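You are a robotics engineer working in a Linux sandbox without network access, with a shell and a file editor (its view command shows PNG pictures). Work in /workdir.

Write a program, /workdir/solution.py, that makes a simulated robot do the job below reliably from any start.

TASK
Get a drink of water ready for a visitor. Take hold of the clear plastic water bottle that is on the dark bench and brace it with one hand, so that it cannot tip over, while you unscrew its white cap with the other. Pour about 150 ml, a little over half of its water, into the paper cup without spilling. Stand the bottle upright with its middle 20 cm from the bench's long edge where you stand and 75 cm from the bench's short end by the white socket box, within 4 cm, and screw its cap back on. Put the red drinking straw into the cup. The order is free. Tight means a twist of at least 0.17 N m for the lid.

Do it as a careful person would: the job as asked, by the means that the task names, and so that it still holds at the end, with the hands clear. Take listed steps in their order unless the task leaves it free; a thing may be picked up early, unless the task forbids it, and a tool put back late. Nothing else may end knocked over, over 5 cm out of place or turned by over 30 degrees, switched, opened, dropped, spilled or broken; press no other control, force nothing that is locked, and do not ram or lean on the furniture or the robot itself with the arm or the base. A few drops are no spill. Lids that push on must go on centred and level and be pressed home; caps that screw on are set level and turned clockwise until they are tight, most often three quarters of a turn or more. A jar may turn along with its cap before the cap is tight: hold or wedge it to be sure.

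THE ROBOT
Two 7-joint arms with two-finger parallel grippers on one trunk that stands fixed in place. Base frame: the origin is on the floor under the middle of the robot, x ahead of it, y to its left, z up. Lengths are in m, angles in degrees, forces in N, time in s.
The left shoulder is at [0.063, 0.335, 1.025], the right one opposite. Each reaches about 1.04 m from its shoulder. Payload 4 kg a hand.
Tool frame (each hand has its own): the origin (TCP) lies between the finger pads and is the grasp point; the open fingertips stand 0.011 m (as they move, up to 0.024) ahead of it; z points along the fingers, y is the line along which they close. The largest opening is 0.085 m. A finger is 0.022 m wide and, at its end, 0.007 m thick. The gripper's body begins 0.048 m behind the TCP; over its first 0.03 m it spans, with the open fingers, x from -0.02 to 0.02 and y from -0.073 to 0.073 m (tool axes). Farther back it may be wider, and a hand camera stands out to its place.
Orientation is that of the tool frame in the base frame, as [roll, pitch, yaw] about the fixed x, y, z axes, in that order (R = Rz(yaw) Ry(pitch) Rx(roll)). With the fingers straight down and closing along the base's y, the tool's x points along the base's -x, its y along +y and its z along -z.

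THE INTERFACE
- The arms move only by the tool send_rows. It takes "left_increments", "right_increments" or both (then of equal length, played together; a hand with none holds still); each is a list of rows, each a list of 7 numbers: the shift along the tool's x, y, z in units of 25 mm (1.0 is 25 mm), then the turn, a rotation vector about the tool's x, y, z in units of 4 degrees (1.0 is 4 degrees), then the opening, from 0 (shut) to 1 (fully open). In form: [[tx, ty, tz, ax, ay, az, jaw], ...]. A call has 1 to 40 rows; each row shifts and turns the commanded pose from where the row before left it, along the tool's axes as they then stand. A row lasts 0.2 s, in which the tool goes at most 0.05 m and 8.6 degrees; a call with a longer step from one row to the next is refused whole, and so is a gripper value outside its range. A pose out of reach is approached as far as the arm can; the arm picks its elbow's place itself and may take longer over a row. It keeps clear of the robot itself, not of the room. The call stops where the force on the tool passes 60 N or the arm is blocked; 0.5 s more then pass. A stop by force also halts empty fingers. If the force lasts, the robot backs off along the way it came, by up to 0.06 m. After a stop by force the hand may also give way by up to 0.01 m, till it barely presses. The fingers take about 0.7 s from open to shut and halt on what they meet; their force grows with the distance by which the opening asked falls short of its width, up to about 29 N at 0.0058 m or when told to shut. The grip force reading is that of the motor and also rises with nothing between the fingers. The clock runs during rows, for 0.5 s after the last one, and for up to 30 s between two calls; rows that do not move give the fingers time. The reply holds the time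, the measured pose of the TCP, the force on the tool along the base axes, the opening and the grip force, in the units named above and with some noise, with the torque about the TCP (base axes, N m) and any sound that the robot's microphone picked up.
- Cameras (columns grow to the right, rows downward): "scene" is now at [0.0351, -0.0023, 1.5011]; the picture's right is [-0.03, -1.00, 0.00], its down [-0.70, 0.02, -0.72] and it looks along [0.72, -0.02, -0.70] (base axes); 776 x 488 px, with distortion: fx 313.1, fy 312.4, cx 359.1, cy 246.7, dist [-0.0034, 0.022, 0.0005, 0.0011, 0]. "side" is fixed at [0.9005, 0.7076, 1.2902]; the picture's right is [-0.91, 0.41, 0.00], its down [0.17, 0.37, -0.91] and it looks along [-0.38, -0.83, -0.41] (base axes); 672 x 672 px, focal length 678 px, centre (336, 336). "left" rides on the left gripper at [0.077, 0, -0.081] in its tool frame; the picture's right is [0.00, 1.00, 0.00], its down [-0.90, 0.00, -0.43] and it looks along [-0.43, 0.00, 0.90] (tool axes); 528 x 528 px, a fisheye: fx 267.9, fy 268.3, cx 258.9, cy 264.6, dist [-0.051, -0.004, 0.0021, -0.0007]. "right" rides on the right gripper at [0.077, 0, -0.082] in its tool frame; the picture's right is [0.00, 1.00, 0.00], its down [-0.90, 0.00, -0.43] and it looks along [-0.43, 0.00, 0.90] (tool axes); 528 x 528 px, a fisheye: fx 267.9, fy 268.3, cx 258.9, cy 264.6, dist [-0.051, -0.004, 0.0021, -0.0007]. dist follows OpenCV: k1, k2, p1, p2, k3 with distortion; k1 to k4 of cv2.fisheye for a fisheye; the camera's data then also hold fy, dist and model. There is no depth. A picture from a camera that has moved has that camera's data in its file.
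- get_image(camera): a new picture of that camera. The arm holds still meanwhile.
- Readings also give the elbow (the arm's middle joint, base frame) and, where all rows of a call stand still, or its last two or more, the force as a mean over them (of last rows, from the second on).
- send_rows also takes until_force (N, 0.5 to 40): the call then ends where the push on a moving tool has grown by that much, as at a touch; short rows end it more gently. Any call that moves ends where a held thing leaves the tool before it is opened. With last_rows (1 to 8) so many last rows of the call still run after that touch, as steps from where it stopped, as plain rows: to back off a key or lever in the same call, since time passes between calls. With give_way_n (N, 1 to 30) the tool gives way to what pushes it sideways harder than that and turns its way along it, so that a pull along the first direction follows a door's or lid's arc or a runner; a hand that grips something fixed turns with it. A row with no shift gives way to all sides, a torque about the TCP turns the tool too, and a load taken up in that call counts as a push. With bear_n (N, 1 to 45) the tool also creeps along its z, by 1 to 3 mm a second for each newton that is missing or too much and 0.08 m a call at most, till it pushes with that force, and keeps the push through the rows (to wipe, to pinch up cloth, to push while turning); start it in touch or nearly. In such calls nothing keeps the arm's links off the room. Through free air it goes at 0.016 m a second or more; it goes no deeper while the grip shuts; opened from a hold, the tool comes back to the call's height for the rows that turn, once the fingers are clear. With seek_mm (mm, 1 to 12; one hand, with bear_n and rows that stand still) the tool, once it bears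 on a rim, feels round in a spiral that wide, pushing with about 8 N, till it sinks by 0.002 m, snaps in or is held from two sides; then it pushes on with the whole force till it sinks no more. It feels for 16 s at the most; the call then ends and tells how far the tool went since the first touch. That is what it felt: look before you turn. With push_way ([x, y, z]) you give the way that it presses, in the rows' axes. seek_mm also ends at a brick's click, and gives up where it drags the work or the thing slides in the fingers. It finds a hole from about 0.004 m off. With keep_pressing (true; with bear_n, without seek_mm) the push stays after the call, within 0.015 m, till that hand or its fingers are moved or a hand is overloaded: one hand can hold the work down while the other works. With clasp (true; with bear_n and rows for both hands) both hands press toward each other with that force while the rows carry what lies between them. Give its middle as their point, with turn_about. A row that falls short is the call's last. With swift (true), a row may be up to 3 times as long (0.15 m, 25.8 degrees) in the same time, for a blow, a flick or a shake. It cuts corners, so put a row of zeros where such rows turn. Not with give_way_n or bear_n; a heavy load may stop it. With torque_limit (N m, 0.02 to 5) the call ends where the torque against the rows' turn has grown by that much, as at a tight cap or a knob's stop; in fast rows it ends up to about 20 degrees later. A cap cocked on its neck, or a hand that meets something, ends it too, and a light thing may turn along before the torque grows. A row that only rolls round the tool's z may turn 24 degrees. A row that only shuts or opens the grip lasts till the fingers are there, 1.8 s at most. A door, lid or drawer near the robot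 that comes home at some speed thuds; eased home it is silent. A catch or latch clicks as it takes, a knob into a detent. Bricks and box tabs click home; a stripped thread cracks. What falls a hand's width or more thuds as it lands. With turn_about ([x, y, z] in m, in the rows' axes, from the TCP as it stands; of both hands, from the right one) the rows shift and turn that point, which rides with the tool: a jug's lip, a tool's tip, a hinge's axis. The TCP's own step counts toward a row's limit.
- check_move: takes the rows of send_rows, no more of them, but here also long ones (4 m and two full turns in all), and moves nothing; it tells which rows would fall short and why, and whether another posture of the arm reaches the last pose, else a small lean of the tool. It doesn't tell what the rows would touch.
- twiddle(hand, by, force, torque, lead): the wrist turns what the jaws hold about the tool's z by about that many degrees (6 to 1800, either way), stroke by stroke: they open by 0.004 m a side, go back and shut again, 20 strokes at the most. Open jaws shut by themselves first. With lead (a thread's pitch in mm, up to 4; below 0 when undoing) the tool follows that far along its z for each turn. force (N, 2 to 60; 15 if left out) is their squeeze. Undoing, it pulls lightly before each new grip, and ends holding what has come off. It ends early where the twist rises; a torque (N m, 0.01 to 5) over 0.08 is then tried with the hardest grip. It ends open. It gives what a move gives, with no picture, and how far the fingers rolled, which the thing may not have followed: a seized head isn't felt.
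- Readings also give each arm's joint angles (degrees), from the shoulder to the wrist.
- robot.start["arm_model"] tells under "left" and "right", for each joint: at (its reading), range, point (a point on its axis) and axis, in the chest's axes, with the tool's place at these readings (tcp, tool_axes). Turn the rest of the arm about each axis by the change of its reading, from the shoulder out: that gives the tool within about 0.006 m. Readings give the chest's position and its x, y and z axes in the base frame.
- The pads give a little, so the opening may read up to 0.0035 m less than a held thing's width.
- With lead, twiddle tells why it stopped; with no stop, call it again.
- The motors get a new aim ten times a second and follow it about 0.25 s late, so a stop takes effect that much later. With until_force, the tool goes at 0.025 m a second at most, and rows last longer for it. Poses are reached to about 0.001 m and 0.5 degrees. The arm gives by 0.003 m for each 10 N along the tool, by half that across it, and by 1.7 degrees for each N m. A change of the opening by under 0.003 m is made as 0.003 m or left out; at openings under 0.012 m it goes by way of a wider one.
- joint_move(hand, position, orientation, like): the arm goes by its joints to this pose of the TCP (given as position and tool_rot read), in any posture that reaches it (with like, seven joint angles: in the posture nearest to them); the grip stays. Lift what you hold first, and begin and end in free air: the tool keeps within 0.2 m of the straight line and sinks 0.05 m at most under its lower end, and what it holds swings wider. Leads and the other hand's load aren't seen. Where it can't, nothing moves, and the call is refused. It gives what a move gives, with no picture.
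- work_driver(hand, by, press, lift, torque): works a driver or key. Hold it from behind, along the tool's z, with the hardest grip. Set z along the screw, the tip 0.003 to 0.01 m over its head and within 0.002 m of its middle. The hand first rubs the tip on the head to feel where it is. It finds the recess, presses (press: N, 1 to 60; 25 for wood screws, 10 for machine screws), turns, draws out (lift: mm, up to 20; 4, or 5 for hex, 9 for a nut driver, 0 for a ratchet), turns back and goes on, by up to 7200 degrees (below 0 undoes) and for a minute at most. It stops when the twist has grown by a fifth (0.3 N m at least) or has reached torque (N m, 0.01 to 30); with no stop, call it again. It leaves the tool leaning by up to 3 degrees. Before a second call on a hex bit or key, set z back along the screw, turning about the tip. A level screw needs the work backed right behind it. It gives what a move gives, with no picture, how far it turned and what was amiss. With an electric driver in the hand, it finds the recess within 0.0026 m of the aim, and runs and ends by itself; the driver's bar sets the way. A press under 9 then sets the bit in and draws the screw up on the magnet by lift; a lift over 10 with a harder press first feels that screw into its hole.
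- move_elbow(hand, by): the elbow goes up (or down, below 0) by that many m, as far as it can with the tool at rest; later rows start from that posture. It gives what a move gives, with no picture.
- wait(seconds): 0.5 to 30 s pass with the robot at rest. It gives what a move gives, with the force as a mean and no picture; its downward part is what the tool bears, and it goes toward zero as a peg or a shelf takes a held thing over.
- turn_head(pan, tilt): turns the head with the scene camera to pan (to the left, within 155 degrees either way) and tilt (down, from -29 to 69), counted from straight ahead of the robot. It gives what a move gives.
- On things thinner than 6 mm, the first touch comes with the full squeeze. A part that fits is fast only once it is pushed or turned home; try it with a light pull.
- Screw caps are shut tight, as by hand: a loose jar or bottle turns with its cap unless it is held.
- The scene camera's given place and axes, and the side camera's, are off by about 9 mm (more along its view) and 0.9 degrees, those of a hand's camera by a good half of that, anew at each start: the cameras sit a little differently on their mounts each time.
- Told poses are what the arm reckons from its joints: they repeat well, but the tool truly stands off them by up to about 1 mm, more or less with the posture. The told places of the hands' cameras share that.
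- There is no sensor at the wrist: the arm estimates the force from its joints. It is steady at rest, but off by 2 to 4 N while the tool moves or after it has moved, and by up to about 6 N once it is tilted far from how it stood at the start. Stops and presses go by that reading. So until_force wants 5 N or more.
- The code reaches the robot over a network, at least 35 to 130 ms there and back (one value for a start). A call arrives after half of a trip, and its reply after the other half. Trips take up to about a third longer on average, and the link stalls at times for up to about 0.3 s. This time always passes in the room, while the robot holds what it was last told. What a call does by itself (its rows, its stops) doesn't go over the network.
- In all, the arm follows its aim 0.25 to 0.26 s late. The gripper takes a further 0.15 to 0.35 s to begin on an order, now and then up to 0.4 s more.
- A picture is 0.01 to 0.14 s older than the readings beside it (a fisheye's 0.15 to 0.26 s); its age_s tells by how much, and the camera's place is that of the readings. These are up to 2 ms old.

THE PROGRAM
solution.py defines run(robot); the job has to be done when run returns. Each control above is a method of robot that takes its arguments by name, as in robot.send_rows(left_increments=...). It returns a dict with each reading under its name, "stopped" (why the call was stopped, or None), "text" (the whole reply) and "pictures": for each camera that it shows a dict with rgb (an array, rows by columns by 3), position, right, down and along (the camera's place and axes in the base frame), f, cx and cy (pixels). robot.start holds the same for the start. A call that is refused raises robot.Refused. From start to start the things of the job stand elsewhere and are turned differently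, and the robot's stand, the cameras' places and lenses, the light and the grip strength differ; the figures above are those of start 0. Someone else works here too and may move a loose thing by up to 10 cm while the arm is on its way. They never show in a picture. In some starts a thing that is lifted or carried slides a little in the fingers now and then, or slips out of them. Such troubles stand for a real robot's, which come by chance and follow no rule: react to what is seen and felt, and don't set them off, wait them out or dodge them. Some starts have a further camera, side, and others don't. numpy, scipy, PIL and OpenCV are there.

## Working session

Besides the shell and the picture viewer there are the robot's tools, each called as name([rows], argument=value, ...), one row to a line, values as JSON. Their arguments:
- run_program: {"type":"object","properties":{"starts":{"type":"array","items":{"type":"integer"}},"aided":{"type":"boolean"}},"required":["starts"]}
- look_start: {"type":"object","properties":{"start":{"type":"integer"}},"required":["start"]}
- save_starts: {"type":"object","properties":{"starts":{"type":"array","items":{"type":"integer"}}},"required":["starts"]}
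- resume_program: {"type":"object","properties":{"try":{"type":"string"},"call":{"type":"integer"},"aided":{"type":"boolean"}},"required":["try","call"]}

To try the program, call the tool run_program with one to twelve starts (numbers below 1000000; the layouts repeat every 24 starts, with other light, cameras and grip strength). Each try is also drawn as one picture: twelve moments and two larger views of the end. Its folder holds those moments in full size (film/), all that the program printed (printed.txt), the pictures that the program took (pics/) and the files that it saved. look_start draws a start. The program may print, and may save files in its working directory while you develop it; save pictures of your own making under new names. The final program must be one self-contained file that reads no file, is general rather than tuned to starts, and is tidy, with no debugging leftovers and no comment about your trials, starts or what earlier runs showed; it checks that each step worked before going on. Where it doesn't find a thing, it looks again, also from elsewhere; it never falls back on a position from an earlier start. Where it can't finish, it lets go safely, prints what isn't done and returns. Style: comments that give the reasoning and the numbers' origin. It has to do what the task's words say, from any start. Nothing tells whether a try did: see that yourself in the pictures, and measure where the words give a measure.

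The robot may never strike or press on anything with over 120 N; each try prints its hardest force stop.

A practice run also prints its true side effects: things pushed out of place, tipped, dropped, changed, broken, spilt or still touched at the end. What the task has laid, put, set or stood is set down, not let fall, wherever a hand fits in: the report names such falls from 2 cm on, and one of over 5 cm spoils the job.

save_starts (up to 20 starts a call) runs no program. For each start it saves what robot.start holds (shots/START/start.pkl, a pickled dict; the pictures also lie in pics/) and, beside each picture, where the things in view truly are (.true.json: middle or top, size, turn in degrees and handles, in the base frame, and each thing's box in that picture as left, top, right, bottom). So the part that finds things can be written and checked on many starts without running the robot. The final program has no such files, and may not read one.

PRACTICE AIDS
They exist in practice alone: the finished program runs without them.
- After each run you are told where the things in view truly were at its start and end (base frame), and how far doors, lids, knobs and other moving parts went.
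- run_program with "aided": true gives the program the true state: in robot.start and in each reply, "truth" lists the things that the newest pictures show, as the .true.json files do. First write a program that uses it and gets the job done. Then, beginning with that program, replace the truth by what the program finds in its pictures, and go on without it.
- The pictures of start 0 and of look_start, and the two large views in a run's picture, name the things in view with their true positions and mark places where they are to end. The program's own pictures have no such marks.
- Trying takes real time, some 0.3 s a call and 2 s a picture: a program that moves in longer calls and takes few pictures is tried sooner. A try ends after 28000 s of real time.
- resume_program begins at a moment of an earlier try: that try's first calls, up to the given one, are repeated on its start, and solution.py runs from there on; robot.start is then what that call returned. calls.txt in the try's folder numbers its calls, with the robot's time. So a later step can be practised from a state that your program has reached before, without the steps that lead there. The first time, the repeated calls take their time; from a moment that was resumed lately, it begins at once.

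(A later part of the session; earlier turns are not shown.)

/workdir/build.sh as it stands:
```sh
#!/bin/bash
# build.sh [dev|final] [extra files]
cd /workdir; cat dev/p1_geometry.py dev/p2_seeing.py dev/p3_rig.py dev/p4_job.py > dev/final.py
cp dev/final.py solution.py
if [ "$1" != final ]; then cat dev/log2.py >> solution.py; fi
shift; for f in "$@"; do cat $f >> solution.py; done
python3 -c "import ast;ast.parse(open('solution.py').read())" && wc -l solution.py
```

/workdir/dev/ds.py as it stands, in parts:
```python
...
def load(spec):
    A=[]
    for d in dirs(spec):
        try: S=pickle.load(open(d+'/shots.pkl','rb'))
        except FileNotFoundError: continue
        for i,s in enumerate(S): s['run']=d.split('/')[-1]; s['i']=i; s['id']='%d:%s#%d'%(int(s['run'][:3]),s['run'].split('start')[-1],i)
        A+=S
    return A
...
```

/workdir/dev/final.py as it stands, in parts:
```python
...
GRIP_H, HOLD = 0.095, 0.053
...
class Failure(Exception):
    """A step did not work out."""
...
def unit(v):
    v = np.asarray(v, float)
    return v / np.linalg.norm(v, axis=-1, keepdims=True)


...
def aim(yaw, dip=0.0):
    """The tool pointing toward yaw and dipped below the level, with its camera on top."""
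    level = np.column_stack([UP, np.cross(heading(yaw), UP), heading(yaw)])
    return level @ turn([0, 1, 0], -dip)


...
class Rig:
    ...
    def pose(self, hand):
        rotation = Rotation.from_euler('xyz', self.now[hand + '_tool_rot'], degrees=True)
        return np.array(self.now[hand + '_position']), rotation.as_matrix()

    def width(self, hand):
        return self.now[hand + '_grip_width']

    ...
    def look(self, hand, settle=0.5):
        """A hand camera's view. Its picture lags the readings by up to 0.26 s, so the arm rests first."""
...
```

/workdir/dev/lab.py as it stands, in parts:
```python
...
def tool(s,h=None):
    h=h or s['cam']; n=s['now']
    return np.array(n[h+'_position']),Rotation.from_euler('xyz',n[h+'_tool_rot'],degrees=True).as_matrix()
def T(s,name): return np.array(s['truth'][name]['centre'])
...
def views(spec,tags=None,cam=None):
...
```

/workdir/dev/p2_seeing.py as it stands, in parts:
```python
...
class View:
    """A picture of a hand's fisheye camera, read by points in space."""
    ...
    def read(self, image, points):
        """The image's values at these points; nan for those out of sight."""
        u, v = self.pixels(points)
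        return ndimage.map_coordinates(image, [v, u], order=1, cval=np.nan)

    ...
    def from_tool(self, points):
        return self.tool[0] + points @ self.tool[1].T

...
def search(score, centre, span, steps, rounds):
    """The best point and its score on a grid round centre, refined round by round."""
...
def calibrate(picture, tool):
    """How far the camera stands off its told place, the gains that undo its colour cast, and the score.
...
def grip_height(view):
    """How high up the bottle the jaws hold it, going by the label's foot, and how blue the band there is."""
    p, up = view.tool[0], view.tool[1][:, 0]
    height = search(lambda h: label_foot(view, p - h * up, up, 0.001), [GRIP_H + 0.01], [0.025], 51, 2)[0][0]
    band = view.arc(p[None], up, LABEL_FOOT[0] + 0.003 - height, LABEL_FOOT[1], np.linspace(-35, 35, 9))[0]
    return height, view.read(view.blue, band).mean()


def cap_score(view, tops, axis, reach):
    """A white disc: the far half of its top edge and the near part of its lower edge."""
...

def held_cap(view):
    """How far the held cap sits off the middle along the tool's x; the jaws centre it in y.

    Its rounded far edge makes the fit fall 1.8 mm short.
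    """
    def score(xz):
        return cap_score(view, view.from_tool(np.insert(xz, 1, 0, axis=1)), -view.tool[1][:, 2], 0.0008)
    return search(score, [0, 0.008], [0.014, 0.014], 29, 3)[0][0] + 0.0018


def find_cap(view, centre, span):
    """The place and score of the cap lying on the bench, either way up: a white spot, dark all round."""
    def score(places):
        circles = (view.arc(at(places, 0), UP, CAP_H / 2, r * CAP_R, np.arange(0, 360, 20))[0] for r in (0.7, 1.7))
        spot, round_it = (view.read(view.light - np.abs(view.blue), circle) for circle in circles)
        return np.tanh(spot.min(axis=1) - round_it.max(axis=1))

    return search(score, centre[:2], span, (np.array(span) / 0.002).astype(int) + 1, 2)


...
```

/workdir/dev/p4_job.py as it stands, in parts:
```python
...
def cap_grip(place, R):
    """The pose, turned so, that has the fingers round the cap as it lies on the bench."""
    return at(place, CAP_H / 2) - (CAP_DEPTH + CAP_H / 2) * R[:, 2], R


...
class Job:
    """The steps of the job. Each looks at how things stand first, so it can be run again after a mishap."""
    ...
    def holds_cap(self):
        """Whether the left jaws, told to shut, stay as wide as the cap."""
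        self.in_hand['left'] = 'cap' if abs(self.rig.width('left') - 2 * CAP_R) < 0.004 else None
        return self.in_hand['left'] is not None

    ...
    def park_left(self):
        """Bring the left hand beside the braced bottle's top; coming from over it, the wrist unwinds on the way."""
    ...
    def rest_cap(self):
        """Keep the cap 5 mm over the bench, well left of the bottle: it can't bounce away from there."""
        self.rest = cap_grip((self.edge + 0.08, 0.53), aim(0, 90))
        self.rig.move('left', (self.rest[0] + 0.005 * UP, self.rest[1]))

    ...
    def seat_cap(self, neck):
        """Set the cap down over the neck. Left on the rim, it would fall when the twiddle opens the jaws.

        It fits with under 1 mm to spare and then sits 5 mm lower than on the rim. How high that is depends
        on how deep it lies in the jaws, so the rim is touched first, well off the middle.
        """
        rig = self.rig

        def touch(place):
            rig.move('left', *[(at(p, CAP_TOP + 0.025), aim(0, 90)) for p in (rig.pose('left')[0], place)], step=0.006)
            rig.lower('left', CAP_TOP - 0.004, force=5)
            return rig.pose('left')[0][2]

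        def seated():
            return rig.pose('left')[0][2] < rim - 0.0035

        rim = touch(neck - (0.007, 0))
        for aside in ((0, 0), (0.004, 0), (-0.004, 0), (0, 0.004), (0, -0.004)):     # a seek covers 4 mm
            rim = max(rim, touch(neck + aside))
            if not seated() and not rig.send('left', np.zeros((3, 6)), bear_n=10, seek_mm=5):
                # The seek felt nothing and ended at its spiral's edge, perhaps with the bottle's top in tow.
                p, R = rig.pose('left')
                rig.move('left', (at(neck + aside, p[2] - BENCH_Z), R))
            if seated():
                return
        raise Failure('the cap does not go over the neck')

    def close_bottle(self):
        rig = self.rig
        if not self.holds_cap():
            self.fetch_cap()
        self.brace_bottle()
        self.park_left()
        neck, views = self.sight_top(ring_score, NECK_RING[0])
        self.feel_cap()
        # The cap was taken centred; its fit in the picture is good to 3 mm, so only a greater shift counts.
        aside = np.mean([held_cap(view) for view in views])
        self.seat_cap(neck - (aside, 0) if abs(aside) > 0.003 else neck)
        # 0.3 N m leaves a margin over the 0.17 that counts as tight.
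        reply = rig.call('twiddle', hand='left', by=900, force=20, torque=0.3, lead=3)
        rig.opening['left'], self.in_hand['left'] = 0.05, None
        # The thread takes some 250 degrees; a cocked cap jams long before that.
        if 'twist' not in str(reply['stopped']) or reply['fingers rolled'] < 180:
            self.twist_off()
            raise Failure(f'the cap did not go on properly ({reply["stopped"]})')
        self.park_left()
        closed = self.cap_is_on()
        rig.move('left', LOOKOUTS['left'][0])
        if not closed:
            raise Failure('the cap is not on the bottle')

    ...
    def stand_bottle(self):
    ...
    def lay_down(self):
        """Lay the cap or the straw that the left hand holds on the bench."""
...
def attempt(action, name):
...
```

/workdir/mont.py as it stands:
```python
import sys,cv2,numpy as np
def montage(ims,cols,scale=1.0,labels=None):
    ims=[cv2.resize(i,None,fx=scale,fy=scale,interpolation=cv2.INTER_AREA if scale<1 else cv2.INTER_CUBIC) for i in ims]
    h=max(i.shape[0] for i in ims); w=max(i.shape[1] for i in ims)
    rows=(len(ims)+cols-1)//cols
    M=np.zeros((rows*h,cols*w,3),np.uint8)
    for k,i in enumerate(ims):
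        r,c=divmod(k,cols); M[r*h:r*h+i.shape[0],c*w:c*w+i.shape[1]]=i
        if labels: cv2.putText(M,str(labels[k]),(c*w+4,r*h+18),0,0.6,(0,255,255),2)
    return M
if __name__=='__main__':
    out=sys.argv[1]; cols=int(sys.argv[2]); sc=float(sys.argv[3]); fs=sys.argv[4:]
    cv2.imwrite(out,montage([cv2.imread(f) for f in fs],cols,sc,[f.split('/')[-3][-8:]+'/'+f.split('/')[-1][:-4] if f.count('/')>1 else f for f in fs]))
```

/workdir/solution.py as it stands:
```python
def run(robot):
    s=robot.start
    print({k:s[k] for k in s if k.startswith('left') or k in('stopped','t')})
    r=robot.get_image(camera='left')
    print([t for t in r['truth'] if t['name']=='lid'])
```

```bash
cd /workdir; cp dev/final_055.py solution.py; cat dev/lab.py | head -60; cat dev/ds.py | head -60; ls runs/*/shots.pkl | wc -l; cat runs/055_start104/pics/149_left.json
```

```text
import sys,time,itertools; sys.path.insert(0,'/workdir/dev')
from ds import *
exec(open('/workdir/dev/final.py').read())
np.set_printoptions(precision=4, suppress=True, linewidth=200)
def tool(s,h=None):
    h=h or s['cam']; n=s['now']
    return np.array(n[h+'_position']),Rotation.from_euler('xyz',n[h+'_tool_rot'],degrees=True).as_matrix()
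def T(s,name): return np.array(s['truth'][name]['centre'])
def draw(im,view,pts,col=(255,0,0),sc=1,r=0):
    u,v=view.pixels(np.asarray(pts).reshape(-1,3))
    for a,b in zip(u,v):
        if a>=0: cv2.circle(im,(int(round((a+0.5)*sc-0.5)),int(round((b+0.5)*sc-0.5))),r,col,-1)
def starts():
    out=[]
    for k in range(40):
        st=pickle.load(open('/workdir/shots/%d/start.pkl'%k,'rb'))
        for cam in ('left','right'):
            out.append((k,cam,st['pictures'][cam],(np.array(st[cam+'_position']),Rotation.from_euler('xyz',st[cam+'_tool_rot'],degrees=True).as_matrix()),st[cam+'_grip_width']))
    return out
import os
_CF='/workdir/dev/cal.pkl'
CAL=pickle.load(open(_CF,'rb')) if os.path.exists(_CF) else {}
def views(spec,tags=None,cam=None):
    A=load(spec); out=[]; new=False
    for s in A:
        if s['tag'].endswith('survey') and not s['tag'].startswith('straw') and s['cam']!='scene' and (s['run'],s['cam']) not in CAL:
            CAL[s['run'],s['cam']]=calibrate(pic(s),tool(s)); new=True
    if new: pickle.dump(CAL,open(_CF,'wb'))
    for s in A:
        if s['cam']=='scene' or (cam and s['cam']!=cam): continue
        if tags and not any(s['tag']==t or (t.endswith('*') and s['tag'].startswith(t[:-1])) or t in s['tag'].split('<') for t in tags.split()): continue
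        yield s,View(pic(s),tool(s),*CAL[s['run'],s['cam']][:2])
def crop(v,point,half,size=240,im=None):
    u,w=v.pixels(np.array(point)); im=v.rgb if im is None else im
    M=np.array([[2*half/size,0,u-half],[0,2*half/size,w-half]])
    return np.clip(cv2.warpAffine(im,M,(size,size),flags=cv2.INTER_CUBIC|cv2.WARP_INVERSE_MAP),0,255).astype(np.uint8)
def unroll(v,xy,r,hs,span=75,n=120):
    b=bearing(v.origin-at(xy,0)); a=np.radians(b+np.linspace(-span,span,n)); rr=np.broadcast_to(r,hs.shape)
    P=np.stack([xy[0]+rr[:,None]*np.cos(a),xy[1]+rr[:,None]*np.sin(a),BENCH_Z+hs[:,None]+0*a],-1)
    return np.nan_to_num(np.stack([v.read(v.rgb[...,c],P) for c in range(3)],-1))
import pickle,cv2,numpy as np,glob,sys
sys.path.insert(0,'/workdir')
from mont import montage
def dirs(spec):
    # '9:8' -> runs/009_start8 ; '9' -> all of run 9
    out=[]
    for part in str(spec).split(','):
        r,_,s=part.partition(':')
        out+=sorted(glob.glob('/workdir/runs/%03d_start%s'%(int(r),s or '*')),key=lambda d:int(d.split('start')[-1]))
    return out
def load(spec):
    A=[]
    for d in dirs(spec):
        try: S=pickle.load(open(d+'/shots.pkl','rb'))
        except FileNotFoundError: continue
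        for i,s in enumerate(S): s['run']=d.split('/')[-1]; s['i']=i; s['id']='%d:%s#%d'%(int(s['run'][:3]),s['run'].split('start')[-1],i)
        A+=S
    return A
def rgb(s): return cv2.imdecode(np.frombuffer(s['pic']['rgb'],np.uint8),1)[...,::-1].copy()
def pic(s): p=dict(s['pic']); p['rgb']=rgb(s); return p
def show(ims,cols,sc=1.0,labels=None,out='/workdir/v/a.png'):
    cv2.imwrite(out,montage([np.ascontiguousarray((i if i.ndim==3 else np.dstack([i]*3))[...,::-1]).astype(np.uint8) for i in ims],cols,sc,labels))
if __name__=='__main__':
    S=load(sys.argv[1]); cols=int(sys.argv[2]); sc=float(sys.argv[3]); sel=sys.argv[4:]
    T=[s for s in S if s['cam']!='scene' and (str(s['i']) in sel or s['tag'] in sel or s['tag']+'/'+s['cam'][0] in sel)]
    show([rgb(s) for s in T],cols,sc,['%s %s'%(s['id'],s['tag']) for s in T])
129
{"position": [0.6793, 0.3181, 1.1085], "right": [-0.9998, -0.0196, -0.0071], "down": [-0.0206, 0.9012, 0.433], "along": [-0.0021, 0.433, -0.9014], "f": 267.9, "cx": 258.9, "cy": 264.6, "fy": 268.3, "dist": [-0.051, -0.004, 0.0021, -0.0007], "model": "fisheye", "age_s": 0.167}
```

```bash
cd /workdir; cat > dev/t_held.py <<'EOF'
from lab import *
import json
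def fit(view):
    def score(xz):
        return cap_score(view, view.from_tool(np.insert(xz, 1, 0, axis=1)), -view.tool[1][:, 2], 0.0008)
    return search(score, [0, 0.008], [0.014, 0.014], 29, 3)
rows=[]
for spec in ['36','37','38','39','40','41','42','43','54']:
    try:
        for s,v in views(spec,cam='left'):
            if s['tag'].startswith('sight_top<close_bottle'):
                (x,z),q=fit(v)
                t=None
                if 'lid' in s['fresh']:
                    p,R=tool(s); t=R.T@(T(s,'lid')-p)
                rows.append((q,x,z,s['id'],s['now']['left_grip_width'],s['now']['left_grasp_force'],t))
    except Exception as e: print(spec,e)
rows.sort(key=lambda r:r[0])
print(len(rows))
for r in rows[:12]+rows[-3:]: print(r)
Z=np.array([r[2] for r in rows]); print('z',np.percentile(Z,[0,1,5,50,95,99,100]))
W=np.array([r[4] for r in rows]); print('w',np.percentile(W,[0,1,5,50,95,99,100]))
F=np.array([r[5] for r in rows]); print('f',np.percentile(F,[0,1,5,50,95,99,100]))
# failed try
def frompng(d,n):
    j=json.load(open(f'{d}/pics/{n}_left.json')); j['rgb']=cv2.imread(f'{d}/pics/{n}_left.png')[...,::-1].copy()
    A=np.array([j['right'],j['down'],j['along']]); B=np.array([[0,1,0],[-0.9,0,-0.43],[-0.43,0,0.9]]); B=unit(B)
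    R=A.T@B; R=Rotation.from_matrix(R).as_matrix()
    p=np.array(j['position'])-R@np.array([0.077,0,-0.081])
    return j,(p,R)
d='/workdir/runs/055_start104'
cal=calibrate(*frompng(d,'006')); print(cal)
for n in '149 152 196 200 243 246 288 291'.split():
    print(n,fit(View(*frompng(d,n),*cal[:2])))
EOF
cd dev; python3 t_held.py
```

```text
36 ('036_start220', 'left')
37 ('037_start220', 'left')
39 ('039_start220', 'left')
40 ('040_start220', 'left')
41 ('041_start220', 'left')
52
(np.float32(0.33007348), np.float64(-0.0008888888888888889), np.float64(0.0013333333333333316), '43:200#41', 0.0312, 36.8, array([ 0.0004, -0.0001,  0.0083]))
(np.float32(0.37306032), np.float64(-0.0034444444444444457), np.float64(0.013555555555555552), '54:200#35', 0.0312, 36.7, array([-0.0036, -0.0009,  0.0226]))
(np.float32(0.390061), np.float64(-0.0031111111111111122), np.float64(0.011999999999999995), '42:214#35', 0.0313, 44.5, array([-0.0001, -0.    ,  0.0163]))
(np.float32(0.40644428), np.float64(-0.003000000000000001), np.float64(0.004333333333333331), '43:219#43', 0.0312, 35.1, array([0.0003, 0.0003, 0.0104]))
(np.float32(0.4411439), np.float64(0.0003333333333333332), np.float64(0.009999999999999997), '54:220#57', 0.0312, 24.3, array([ 0.0011, -0.0012,  0.0171]))
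(np.float32(0.44153187), np.float64(0.0015555555555555546), np.float64(0.009111111111111108), '54:207#38', 0.0311, 37.5, array([0.0007, 0.0002, 0.0154]))
(np.float32(0.44369635), np.float64(-0.0003333333333333334), np.float64(0.012444444444444439), '54:218#38', 0.0308, 32.5, array([0.0011, 0.0005, 0.0166]))
(np.float32(0.44706908), np.float64(-0.0005555555555555548), np.float64(0.00922222222222222), '42:209#38', 0.0312, 26.7, array([0.0001, 0.0002, 0.0173]))
(np.float32(0.45028436), np.float64(-0.0009999999999999992), np.float64(0.008333333333333331), '43:215#39', 0.0312, 26.3, array([-0.0001, -0.0001,  0.0158]))
(np.float32(0.4508848), np.float64(0.0), np.float64(0.009777777777777774), '43:208#40', 0.0313, 27.4, array([ 0.0011, -0.0003,  0.0149]))
(np.float32(0.45359704), np.float64(-0.0005555555555555557), np.float64(0.00933333333333333), '54:216#36', 0.0311, 34.8, array([ 0.    , -0.0004,  0.0154]))
(np.float32(0.4540416), np.float64(-0.002111111111111112), np.float64(0.006888888888888885), '43:211#41', 0.0312, 41.3, array([0.0007, 0.0003, 0.0097]))
(np.float32(0.6675002), np.float64(-0.0004444444444444437), np.float64(0.010666666666666665), '43:208#39', 0.0313, 27.8, array([ 0.0005, -0.0004,  0.015 ]))
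(np.float32(0.6680379), np.float64(-0.0036666666666666675), np.float64(0.008111111111111107), '54:223#41', 0.0312, 34.8, array([-0.0002,  0.0003,  0.0127]))
(np.float32(0.6817844), np.float64(-0.0038888888888888888), np.float64(0.018666666666666665), '54:200#34', 0.0312, 37.0, array([-0.0046,  0.0006,  0.0225]))
z [-0.0001  0.0005  0.003   0.0093  0.0122  0.0161  0.0187]
w [0.0307 0.0307 0.0308 0.0312 0.0313 0.0316 0.0316]
f [24.3   24.402 25.185 34.65  43.    44.598 44.7  ]
(array([-0.0025, -0.0038,  0.0119]), array([0.9798, 0.9989, 1.0221], dtype=float32), np.float32(0.6393637))
149 (array([-0.0027, -0.0072]), np.float32(0.14596699))
152 (array([-0.0026,  0.0233]), np.float32(0.12883088))
196 (array([-0.0028, -0.007 ]), np.float32(0.11819285))
200 (array([0.015 , 0.0207]), np.float32(0.15322678))
243 (array([0.0124, 0.0223]), np.float32(0.10472545))
246 (array([0.015 , 0.0197]), np.float32(0.15791826))
288 (array([-0.0061, -0.006 ]), np.float32(0.098492034))
291 (array([0.0068, 0.0079]), np.float32(0.131722))
```

```bash
cd /workdir; python3 - <<'EOF'
import re
p='dev/p2_seeing.py'; s=open(p).read()
old=s[s.index('def held_cap(view):'):s.index('def find_cap(view')]
new='''def held_cap(view):
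    """How far the cap in the fingertips sits off the middle along the tool's x, and its score.

    The jaws centre it in y. Its rounded far edge makes the fit fall 1.8 mm short.
    """
    def score(xz):
        return cap_score(view, view.from_tool(np.insert(xz, 1, 0, axis=1)), -view.tool[1][:, 2], 0.0008)

    (aside, _), quality = search(score, [0, 0.008], [0.014, 0.014], 29, 3)
    return aside + 0.0018, quality


'''
s=s.replace(old,new); open(p,'w').write(s)

p='dev/p4_job.py'; s=open(p).read()
s=s.replace('''        """Whether the left jaws, told to shut, stay as wide as the cap."""
        self.in_hand['left'] = 'cap' if abs(self.rig.width('left') - 2 * CAP_R) < 0.004 else None
''','''        """Whether the cap, however it lies, keeps the left jaws from shutting. Letting go, they open past 0.039."""
        self.in_hand['left'] = 'cap' if CAP_H / 2 < self.rig.width('left') < 2 * CAP_R + 0.005 else None
''')
s=s.replace('''        """Set the cap down over the neck. Left on the rim, it would fall when the twiddle opens the jaws.

        It fits with under 1 mm to spare and then sits 5 mm lower than on the rim. How high that is depends
        on how deep it lies in the jaws, so the rim is touched first, well off the middle.
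        """''','''        """Set the cap down over the neck, and tell whether it went. Left on the rim, it would fall when the
        twiddle opens the jaws.

        It fits with under 1 mm to spare and then sits 5 mm lower than on the rim. How high that is depends
        on how deep it lies in the jaws, so the rim is touched first, well off the middle.
        """''')
s=s.replace('''            if seated():
                return
        raise Failure('the cap does not go over the neck')
''','''            if seated():
                return True
        return False
''')
s=s.replace('''        # The cap was taken centred; its fit in the picture is good to 3 mm, so only a greater shift counts.
        aside = np.mean([held_cap(view) for view in views])
        self.seat_cap(neck - (aside, 0) if abs(aside) > 0.003 else neck)
''','''        aside, quality = np.mean([held_cap(view) for view in views], axis=0)
        # The cap was taken centred; its fit in the picture is good to 3 mm, so only a greater shift counts.
        if quality < 0.25 or not self.seat_cap(neck - (aside, 0) if abs(aside) > 0.003 else neck):
            # Askew, or shifted up between the fingers' links, it reads just as wide; only a new grip helps.
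            self.park_left()
            self.rest_cap()
            self.lay_down()
            raise Failure('the cap does not sit right in the fingers')
''')
open(p,'w').write(s)
EOF
cat >> dev/t_held.py <<'EOF'
j=json.load(open(d+'/pics/008_right.json')); j['rgb']=cv2.imread(d+'/pics/008_right.png')[...,::-1].copy()
A=np.array([j['right'],j['down'],j['along']]); B=unit(np.array([[0,1,0],[-0.9,0,-0.43],[-0.43,0,0.9]])); R=Rotation.from_matrix(A.T@B).as_matrix()
print(calibrate(j,(np.array(j['position'])-R@np.array([0.077,0,-0.082]),R)))
EOF
cd dev; python3 t_held.py | tail -1
```

```text
(array([ 0.0021,  0.0029, -0.0066]), array([0.9867, 0.9939, 1.02  ], dtype=float32), np.float32(0.65656483))
```

```bash
cd /workdir; cat > dev/x_res104.py <<'EOF'

CALS={'left':[[-0.0025,-0.0038,0.0119],[0.9798,0.9989,1.0221]],'right':[[0.0021,0.0029,-0.0066],[0.9867,0.9939,1.02]]}
def _run(robot):
    job=Job(robot); rig=job.rig
    job.edge,job.end=0.618,-0.59; job.cup=np.array([0.693,-0.074]); job.straw=np.array([[0.71,0.25,0.7935],[0.71,0.025,0.7935]])
    rig.cameras={h:[np.array(c) for c in CALS[h]] for h in CALS}
    job.rest=cap_grip((job.edge+0.08,0.53),aim(0,90))
    rig.opening['right']=HOLD; job.in_hand['right']='bottle'; job.bottle=rig.pose('right')[0][:2]; job.standing=True
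    job.grip_reading=grip_height(rig.look('right'))
    rig.opening['left']=0.0; job.in_hand['left']='cap'; job.opened=True
    rig.look('left')
    real=Job.lay_down
    def lay_down(self):
        real(self); rig.look('left')
    Job.lay_down=lay_down
    for k in range(4):
        if attempt(job.close_bottle,'closing'): break
        attempt(job.recover,'recovering')
    job.stand_bottle(); rig.look('left')
EOF
./build.sh dev dev/x_res104.py
```

```text
1410 solution.py
```

resume_program(try="055_start104", call=122, aided=true)

```text
start 104: the program ran to its end; ended at 289 s after 38 calls; force stops 0; side effects: none; picture: runs/061_start104/film.png
truly, at the start (base frame, m): water bottle middle [0.637, 0.039, 0.89], turned 71.0 degrees; paper cup middle [0.693, -0.074, 0.846], turned 175.0 degrees; demo bench top [0.99, 0.09, 0.79], turned -90.0 degrees; drinking straw middle [0.71, 0.137, 0.793], turned 0.0 degrees; lid middle [0.637, 0.039, 0.988], turned 71.0 degrees
truly, at the end (base frame, m): water bottle middle [0.824, 0.162, 0.89], turned 109.0 degrees; paper cup middle [0.693, -0.074, 0.846], turned 175.0 degrees; demo bench top [0.99, 0.09, 0.79], turned -90.0 degrees; drinking straw middle [0.71, 0.137, 0.793], turned 0.0 degrees; lid middle [0.824, 0.162, 0.989], turned 18.0 degrees; locating pin middle [0.948, 0.107, 0.845], turned -90.0 degrees; pin block middle [0.93, 0.08, 0.803], turned -90.0 degrees; flag desk stand middle [0.925, 0.21, 0.806], turned -90.0 degrees; hex key middle [0.92, -0.03, 0.792], turned -10.0 degrees; flag desk stand middle [0.93, 0.3, 0.806], turned -90.0 degrees
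truly, parts that move: kitchen scale tare button slides from 0 (shut) to 2 (open) mm: -0 at the start, -0 to -0 on the way, -0 at the end
```

```bash
cd /workdir; cut -c1-230 runs/061_start104/log.txt | head -40; cat runs/061_start104/printed.txt
```

```text
  2 pic 0 right  tle[0.685, 0.364, 0.891]/0 cup[0.693, -0.074, 0.846]/0 raw[0.71, 0.137, 0.793]/90 lid[0.66, 0.46, 1.014]/0
      > grip_height ((0.09033333333333333), np.float32(0.4988626))
  4 pic 1 left  tle[0.685, 0.364, 0.891]/0 cup[0.693, -0.074, 0.846]/0 raw[0.71, 0.137, 0.793]/90 lid[0.66, 0.46, 1.014]/0
  5 211.6 send_ l park_left [0.6602, 0.4619, 1.029] q [-12, 46, 0, 41, 0, 94, 12] F [-0.9, 0.4, 0.8] w 0.0313 42.8 
  6 214.6 send_ l sight_top [0.6782, 0.3957, 1.0301] q [-11, 48, -16, 36, 11, 96, 91] F [-1.1, 0.9, 0.1] w 0.0313 42.5 
  8 pic 2 left sight_top<close_bottle tle[0.685, 0.364, 0.891]/0 cup[0.693, -0.074, 0.846]/0 raw[0.71, 0.137, 0.793]/90 lid[0.678, 0.395, 1.015]/1
      > find_top (([0.6845, 0.3651]), np.float32(0.5188786))
  9 220.9 send_ l sight_top [0.6778, 0.3259, 1.0272] q [6, 46, 17, 41, -12, 94, -84] F [0.2, 1.2, -0.9] w 0.0313 42.5 
 11 pic 3 left sight_top<close_bottle tle[0.685, 0.364, 0.891]/0 cup[0.693, -0.074, 0.846]/0 raw[0.71, 0.137, 0.793]/90 lid[0.678, 0.326, 1.016]/0
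      > find_top (([0.6845, 0.3608]), np.float32(0.5862726))
 12 225.1 send_ l sight_top [0.6798, 0.362, 1.0263] q [-3, 47, 0, 39, -1, 94, 3] F [0.4, -1.8, 0.4] w 0.0313 42.5 
      > held_cap ((0.0008000000000000008), np.float32(0.58241415))
      > held_cap ((-0.0023111111111111106), np.float32(0.54506797))
 13 226.4 send_ l seat_cap [0.6771, 0.3622, 1.0194] q [-3, 46, 1, 41, 0, 93, 3] F [1.1, -0.4, 0.8] w 0.0313 43.0 
 14 228.2 send_ l seat_cap [0.6771, 0.3621, 1.0089] q [-3, 46, 1, 43, 0, 91, 3] F [-0.7, -0.9, 2.6] w 0.0313 42.9 stopped in row 6 (left hand): the force on the tool changed by as much as was asked; the commanded pose now lies on 
 15 229.6 send_ l seat_cap [0.6849, 0.3636, 1.0189] q [-3, 48, 0, 39, -1, 93, 4] F [-2.4, 0.5, 2.9] w 0.0313 43.0 
 16 231.8 send_ l seat_cap [0.6845, 0.3638, 1.0037] q [-3, 48, 0, 42, 0, 91, 4] F [-0.8, 0.2, 2.3] w 0.0313 42.8 stopped in row 8 (left hand): the force on the tool changed by as much as was asked; the commanded pose now lies on t
 17 261.8 twidd l close_bottle [0.6843, 0.3633, 1.0006] q [-5, 48, -6, 42, 4, 90, 38] F [0.0, 0.2, 0.0] w 0.046 0.2 fingers rolled: 251.0 | strokes: 4 | stopped: the twist at the wrist rose to the torque asked for
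 18 263.0 send_ l park_left [0.6841, 0.3632, 1.0288] q [-5, 48, -6, 36, 4, 96, 38] F [0.6, 0.1, -0.5] w 0.05 0.1 
 19 264.4 send_ l park_left [0.66, 0.4405, 1.0302] q [-12, 45, -2, 42, 2, 93, 28] F [-1.1, -1.7, -0.2] w 0.05 0.1 
 20 265.5 send_ l park_left [0.6597, 0.4618, 1.0278] q [-12, 45, 1, 42, -1, 93, 12] F [-0.3, 0.0, 2.8] w 0.05 0.1 
 22 pic 4 left cap_is_on<close_bottle tle[0.684, 0.362, 0.891]/0 cup[0.693, -0.074, 0.846]/0 raw[0.71, 0.137, 0.793]/90 lid[0.684, 0.363, 0.989]/0
      > find_top (([0.6819, 0.3608]), np.float32(0.6237355))
      > find_top (([0.6907, 0.3886]), np.float32(0.1727632))
 23 269.5 send_ l close_bottle [0.52, 0.3298, 1.2006] q [-15, -9, -5, 102, -21, 45, 29] F [1.1, 2.2, 0.7] w 0.05 0.1 
 24 270.9 send_ r carry [0.6796, 0.361, 0.9201] q [54, 73, 13, 64, -3, -46, -10] F [-2.0, -0.9, -3.2] w 0.0548 11.2 
 25 273.1 send_ r carry [0.7492, 0.2599, 0.9196] q [48, 71, 14, 70, -3, -50, -11] F [-4.0, -1.0, -2.2] w 0.0548 11.5 
 27 pic 5 right check_hold<carry<stand_bottle tle[0.754, 0.261, 0.924]/0 cup[0.693, -0.074, 0.846]/0 raw[0.71, 0.137, 0.793]/90 lid[0.754, 0.261, 1.022]/0
      > grip_height ((0.09033333333333333), np.float32(0.5063057))
 28 276.3 send_ r carry [0.8184, 0.1599, 0.9193] q [41, 71, 16, 71, -3, -51, -14] F [-4.8, -0.3, -2.3] w 0.0548 12.0 
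 30 pic 6 right check_hold<carry<stand_bottle tle[0.823, 0.161, 0.925]/0 cup[0.693, -0.074, 0.846]/0 raw[0.71, 0.137, 0.793]/90 lid[0.824, 0.161, 1.023]/0
      > grip_height ((0.09066666666666666), np.float32(0.5135988))
 31 281.1 send_ r set_down [0.8194, 0.161, 0.8857] q [40, 75, 16, 69, -4, -53, -13] F [-3.4, -2.0, 0.5] w 0.0548 11.6 stopped in row 14 (right hand): the force on the tool changed by as much as was asked; the commanded pose now li
 32 282.3 send_ r set_down [0.8194, 0.161, 0.8856] q [40, 75, 16, 69, -4, -53, -13] F [-3.1, -2.0, 0.2] w 0.0853 0.0 
 33 284.2 send_ r back_off [0.7346, 0.1057, 0.8858] q [42, 69, 15, 93, -4, -71, -13] F [-1.1, -0.2, -0.8] w 0.0853 0.0 
 34 286.6 send_ r back_off [0.7357, 0.106, 1.1088] q [40, 36, 12, 89, 12, -20, -17] F [-1.5, -1.1, -0.8] w 0.0853 0.1 
 36 pic 7 right stand_bottle tle[0.824, 0.162, 0.89]/0 cup[0.693, -0.074, 0.846]/0 raw[0.71, 0.137, 0.793]/90 lid[0.824, 0.162, 0.989]/0
      > find_bottle (([0.8197, 0.1613]), np.float32(0.7857748))
 38 pic 8 left  tle[0.824, 0.162, 0.89]/0 cup[0.693, -0.074, 0.846]/0 raw[0.71, 0.137, 0.793]/90 lid[0.824, 0.162, 0.989]/0
```

resume_program(try="059_start104", call=1, aided=true)

```text
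start 104: the program ran to its end; ended at 161 s after 104 calls; force stops 0; side effects: none; picture: runs/062_start104/film.png
truly, at the start (base frame, m): water bottle middle [0.637, 0.039, 0.89], turned 71.0 degrees; paper cup middle [0.693, -0.074, 0.846], turned 175.0 degrees; demo bench top [0.99, 0.09, 0.79], turned -90.0 degrees; drinking straw middle [0.71, 0.137, 0.793], turned 0.0 degrees; lid middle [0.637, 0.039, 0.988], turned 71.0 degrees
truly, at the end (base frame, m): water bottle middle [0.821, 0.159, 0.89], turned 121.0 degrees; paper cup middle [0.693, -0.074, 0.846], turned 175.0 degrees; demo bench top [0.99, 0.09, 0.79], turned -90.0 degrees; drinking straw middle [0.71, 0.137, 0.793], turned 0.0 degrees
truly, parts that move: button slides from 0 (shut) to 2 (open) mm: -0 at the start, -0 to -0 on the way, -0 at the end; kitchen scale tare button slides from 0 (shut) to 2 (open) mm: -0 at the start, -0 to -0 on the way, -0 at the end
While closing: the right hand did not get where it was sent (out of reach).
While closing: the cap is nowhere to be seen.
While closing: the cap is nowhere to be seen.
While closing: the cap is nowhere to be seen.
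```

```bash
cd /workdir; D=$(ls -d runs/* | tail -1); echo $D; cut -c1-230 $D/log.txt | head -24; cat $D/printed.txt; head -3 runs/059_start104/calls.txt; tail -3 runs/059_start104/calls.txt
```

```text
runs/062_start104
  2 pic 0 right  tle[0.637, 0.039, 0.89]/0 cup[0.693, -0.074, 0.846]/0 raw[0.71, 0.137, 0.793]/90 lid[0.637, 0.039, 0.988]/0
      > grip_height ((0.08099999999999999), np.float32(-0.102265604))
  4 pic 1 left  tle[0.637, 0.039, 0.89]/0 cup[0.693, -0.074, 0.846]/0 raw[0.71, 0.137, 0.793]/90 lid[0.637, 0.039, 0.988]/0
  5 12.0 send_ r carry [0.3545, -0.1221, 1.0896] q [29, 32, -7, 64, 0, 118, 157] F [-2.5, 1.9, 1.3] w 0.0531 0.2 right hand out of reach, approached as far as the arm can: row 11 (row 11: joint 6 at its end (1 is at the shoulder);
 10 17.7 send_ r recover [0.3547, -0.1221, 1.0899] q [29, 32, -7, 65, 0, 118, 157] F [-2.3, 2.0, 0.8] w 0.0853 0.2 
 11 18.4 joint l hunt [0.5202, 0.3303, 1.2005] q [-6, -9, 2, 103, -19, 45, 28] F [0.9, 0.3, 0.4] w 0.0853 0.1 
 12 27.5 joint r hunt [0.5203, -0.2205, 1.1999] q [19, -8, 2, 102, 7, 42, -9] F [-1.2, 0.4, -2.0] w 0.0853 0.1 
 14 pic 2 left hunt<take_bottle<stand_bottle<fetch_cap<close_bottle tle[0.637, 0.039, 0.89]/0 cup[0.693, -0.074, 0.846]/0 raw[0.71, 0.137, 0.793]/90 lid[0.637, 0.039, 0.988]/0
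 16 pic 3 right hunt<take_bottle<stand_bottle<fetch_cap<close_bottle tle[0.637, 0.039, 0.89]/0 cup[0.693, -0.074, 0.846]/0 raw[0.71, 0.137, 0.793]/90 lid[0.637, 0.039, 0.988]/0
      > find_bottle (([0.6348, 0.0407]), np.float32(0.7650915))
      > find_bottle (([0.632 , 0.0402]), np.float32(0.7771829))
      > find_bottle (([0.6348, 0.0407]), np.float32(0.76301295))
      > find_bottle (([0.632 , 0.0402]), np.float32(0.7772446))
      > find_bottle (([0.6348, 0.0407]), np.float32(0.76311517))
      > find_bottle (([0.632 , 0.0402]), np.float32(0.77365446))
 17 38.0 joint r take_bottle [0.4985, 0.0817, 1.1057] q [75, 44, 1, 89, -93, -89, 48] F [-3.1, -0.6, -1.2] w 0.0853 0.0 
 19 pic 4 right take_bottle<stand_bottle<fetch_cap<close_bottle tle[0.637, 0.039, 0.89]/0 cup[0.693, -0.074, 0.846]/0 raw[0.71, 0.137, 0.793]/90 lid[0.637, 0.039, 0.988]/0
      > find_bottle (([0.635 , 0.0415]), np.float32(0.8527764))
      > find_cup (([ 0.6914, -0.0707]), np.float32(0.7540099))
 20 40.9 send_ r take_bottle [0.5175, 0.0745, 0.9947] q [72, 55, 1, 91, -91, -87, 34] F [-2.1, -1.2, 0.7] w 0.0853 0.1 
 22 pic 5 right take_bottle<stand_bottle<fetch_cap<close_bottle tle[0.637, 0.039, 0.89]/0 cup[0.693, -0.074, 0.846]/0 raw[0.71, 0.137, 0.793]/90 lid[0.637, 0.039, 0.988]/0
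      > find_bottle (([0.6352, 0.0408]), np.float32(0.87097996))
      > find_cup (([ 0.6912, -0.0718]), np.float32(0.78635705))
 23 43.8 send_ r take_bottle [0.5368, 0.0692, 0.8848] q [71, 70, 3, 86, -89, -87, 24] F [-2.7, -1.4, -0.3] w 0.0853 0.3 
While closing: the right hand did not get where it was sent (out of reach).
While closing: the cap is nowhere to be seen.
While closing: the cap is nowhere to be seen.
While closing: the cap is nowhere to be seen.
1 6.8 s joint_move
2 15.3 s joint_move
3 16.4 s wait
121 205.8 s get_image
122 208.4 s send_rows
123 208.5 s get_image
```

resume_program(try="059_start104", call=123, aided=true)

```text
start 104: the program ran to its end; ended at 564 s after 219 calls; force stops 0; side effects: none; picture: runs/063_start104/film.png
truly, at the start (base frame, m): water bottle middle [0.637, 0.039, 0.89], turned 71.0 degrees; paper cup middle [0.693, -0.074, 0.846], turned 175.0 degrees; demo bench top [0.99, 0.09, 0.79], turned -90.0 degrees; drinking straw middle [0.71, 0.137, 0.793], turned 0.0 degrees; lid middle [0.637, 0.039, 0.988], turned 71.0 degrees
truly, at the end (base frame, m): water bottle middle [0.826, 0.163, 0.89], turned 108.0 degrees; paper cup middle [0.693, -0.074, 0.846], turned 175.0 degrees; demo bench top [0.99, 0.09, 0.79], turned -90.0 degrees; drinking straw middle [0.71, 0.137, 0.793], turned 0.0 degrees; lid middle [0.826, 0.163, 0.989], turned 91.0 degrees; pin block middle [0.93, 0.08, 0.803], turned -90.0 degrees; flag desk stand middle [0.925, 0.21, 0.806], turned -90.0 degrees; hex key middle [0.92, -0.03, 0.792], turned -10.0 degrees; flag desk stand middle [0.93, 0.3, 0.806], turned -90.0 degrees
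truly, parts that move: kitchen scale tare button slides from 0 (shut) to 2 (open) mm: -0 at the start, -0 to -0 on the way, -0 at the end
While closing: the cap does not sit right in the fingers.
While closing: the left hand did not get where it was sent (out of reach).
While closing: the left hand did not get where it was sent (stopped in row 15 (left hand): the held thing left the tool; the commanded pose is now the measured one).
```

```bash
cd /workdir; D=$(ls -d runs/* | tail -1); echo $D; cut -c1-230 $D/log.txt | head -34; cat $D/printed.txt
```

```text
runs/063_start104
  2 pic 0 right  tle[0.685, 0.364, 0.891]/0 cup[0.693, -0.074, 0.846]/0 raw[0.71, 0.137, 0.793]/90 lid[0.66, 0.46, 1.056]/19
      > grip_height ((0.09066666666666666), np.float32(0.50063163))
  4 pic 1 left  tle[0.685, 0.364, 0.891]/0 cup[0.693, -0.074, 0.846]/0 raw[0.71, 0.137, 0.793]/90 lid[0.66, 0.46, 1.056]/19
  5 211.7 send_ l park_left [0.6601, 0.4613, 1.0286] q [-12, 46, 0, 41, 0, 93, 12] F [-0.2, 1.5, 0.6] w 0.0283 30.0 
  6 214.7 send_ l sight_top [0.6783, 0.3956, 1.0291] q [-11, 48, -15, 37, 11, 96, 91] F [-0.6, 2.1, 0.2] w 0.0288 29.3 
  8 pic 2 left sight_top<close_bottle tle[0.685, 0.364, 0.891]/0 cup[0.693, -0.074, 0.846]/0 raw[0.71, 0.137, 0.793]/90 lid[0.676, 0.396, 1.056]/19
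      > find_top (([0.6843, 0.365 ]), np.float32(0.6445849))
  9 221.1 send_ l sight_top [0.6786, 0.3257, 1.0297] q [6, 46, 16, 40, -12, 95, -84] F [0.5, 1.1, -0.2] w 0.0288 30.4 
 11 pic 3 left sight_top<close_bottle tle[0.685, 0.364, 0.891]/0 cup[0.693, -0.074, 0.846]/0 raw[0.71, 0.137, 0.793]/90 lid[0.68, 0.326, 1.056]/19
      > find_top (([0.6846, 0.3607]), np.float32(0.5242695))
 12 225.3 send_ l sight_top [0.6794, 0.3621, 1.0272] q [-3, 47, 0, 38, 0, 95, 3] F [0.5, -1.9, 0.2] w 0.0283 29.3 
      > held_cap ((0.017133333333333334), np.float32(0.1434085))
      > held_cap ((0.004355555555555556), np.float32(0.15203287))
 13 226.1 send_ l park_left [0.6793, 0.3621, 1.0295] q [-3, 47, 0, 38, 0, 95, 3] F [0.3, -1.6, -0.1] w 0.0283 30.0 
 14 227.6 send_ l park_left [0.6596, 0.4406, 1.0292] q [-10, 44, 0, 44, 0, 92, 10] F [-0.6, -1.2, 0.4] w 0.0283 29.3 
 15 228.4 send_ l park_left [0.6594, 0.4612, 1.0282] q [-12, 46, 0, 41, 0, 94, 13] F [-0.3, 0.4, 1.1] w 0.0283 29.8 
 16 231.1 send_ l rest_cap [0.6984, 0.531, 0.8171] q [-17, 62, 1, 47, 0, 72, 18] F [-0.9, -0.7, 0.1] w 0.0283 29.9 
 17 232.0 send_ l lay_down [0.6981, 0.5302, 0.8377] q [-17, 60, 0, 45, 0, 74, 18] F [-0.2, -0.6, 0.6] w 0.0283 29.6 
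 18 234.8 send_ l lay_down [0.6983, 0.5301, 0.8122] q [-17, 62, 0, 46, 0, 72, 18] F [-1.3, -0.2, 2.5] w 0.0283 29.8 stopped in row 10 (left hand): the force on the tool changed by as much as was asked; the commanded pose now lies 
 19 236.1 send_ l lay_down [0.6983, 0.5301, 0.8122] q [-17, 62, 0, 46, 0, 72, 18] F [-1.1, 0.1, 1.8] w 0.0504 0.0 
 20 239.1 send_ l rise [0.6212, 0.505, 1.09] q [-17, 42, 0, 37, 0, 101, 18] F [0.7, 1.0, -0.9] w 0.0504 0.1 
 22 pic 4 left lay_down<close_bottle 
 23 241.3 send_ r set_down [0.6796, 0.3616, 0.8858] q [54, 77, 13, 62, -4, -48, -10] F [-3.3, -1.9, 3.9] w 0.0556 14.6 
 24 243.1 send_ r set_down [0.6796, 0.3616, 0.8858] q [54, 77, 13, 62, -4, -48, -10] F [-2.3, -0.4, -0.1] w 0.0853 0.1 
 26 pic 5 right close_on_bottle<recover 
      > find_bottle (([0.6828, 0.3641]), np.float32(0.69491106))
 27 245.0 send_ r close_on_bottle [0.683, 0.3632, 0.8801] q [54, 78, 13, 60, -4, -48, -10] F [-3.2, -1.3, -0.5] w 0.0853 0.0 
 28 247.0 send_ r close_on_bottle [0.6827, 0.3631, 0.8799] q [54, 78, 13, 60, -4, -48, -10] F [-3.4, -1.3, 0.1] w 0.0556 14.0 
 30 pic 6 right close_on_bottle<recover 
      > grip_height ((0.08666666666666666), np.float32(0.53892446))
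 31 249.8 send_ r carry [0.6828, 0.3632, 0.9203] q [54, 73, 13, 63, -3, -45, -10] F [-3.1, -1.4, -2.9] w 0.0556 14.0 
 32 251.8 send_ r carry [0.7504, 0.2625, 0.9202] q [47, 72, 14, 69, -3, -50, -11] F [-1.7, -1.6, -3.1] w 0.0556 13.8 
 34 pic 7 right check_hold<carry<stand_bottle<fetch_cap<close_bottle 
      > grip_height ((0.08666666666666666), np.float32(0.51664376))
While closing: the cap does not sit right in the fingers.
While closing: the left hand did not get where it was sent (out of reach).
While closing: the left hand did not get where it was sent (stopped in row 15 (left hand): the held thing left the tool; the commanded pose is now the measured one).
```

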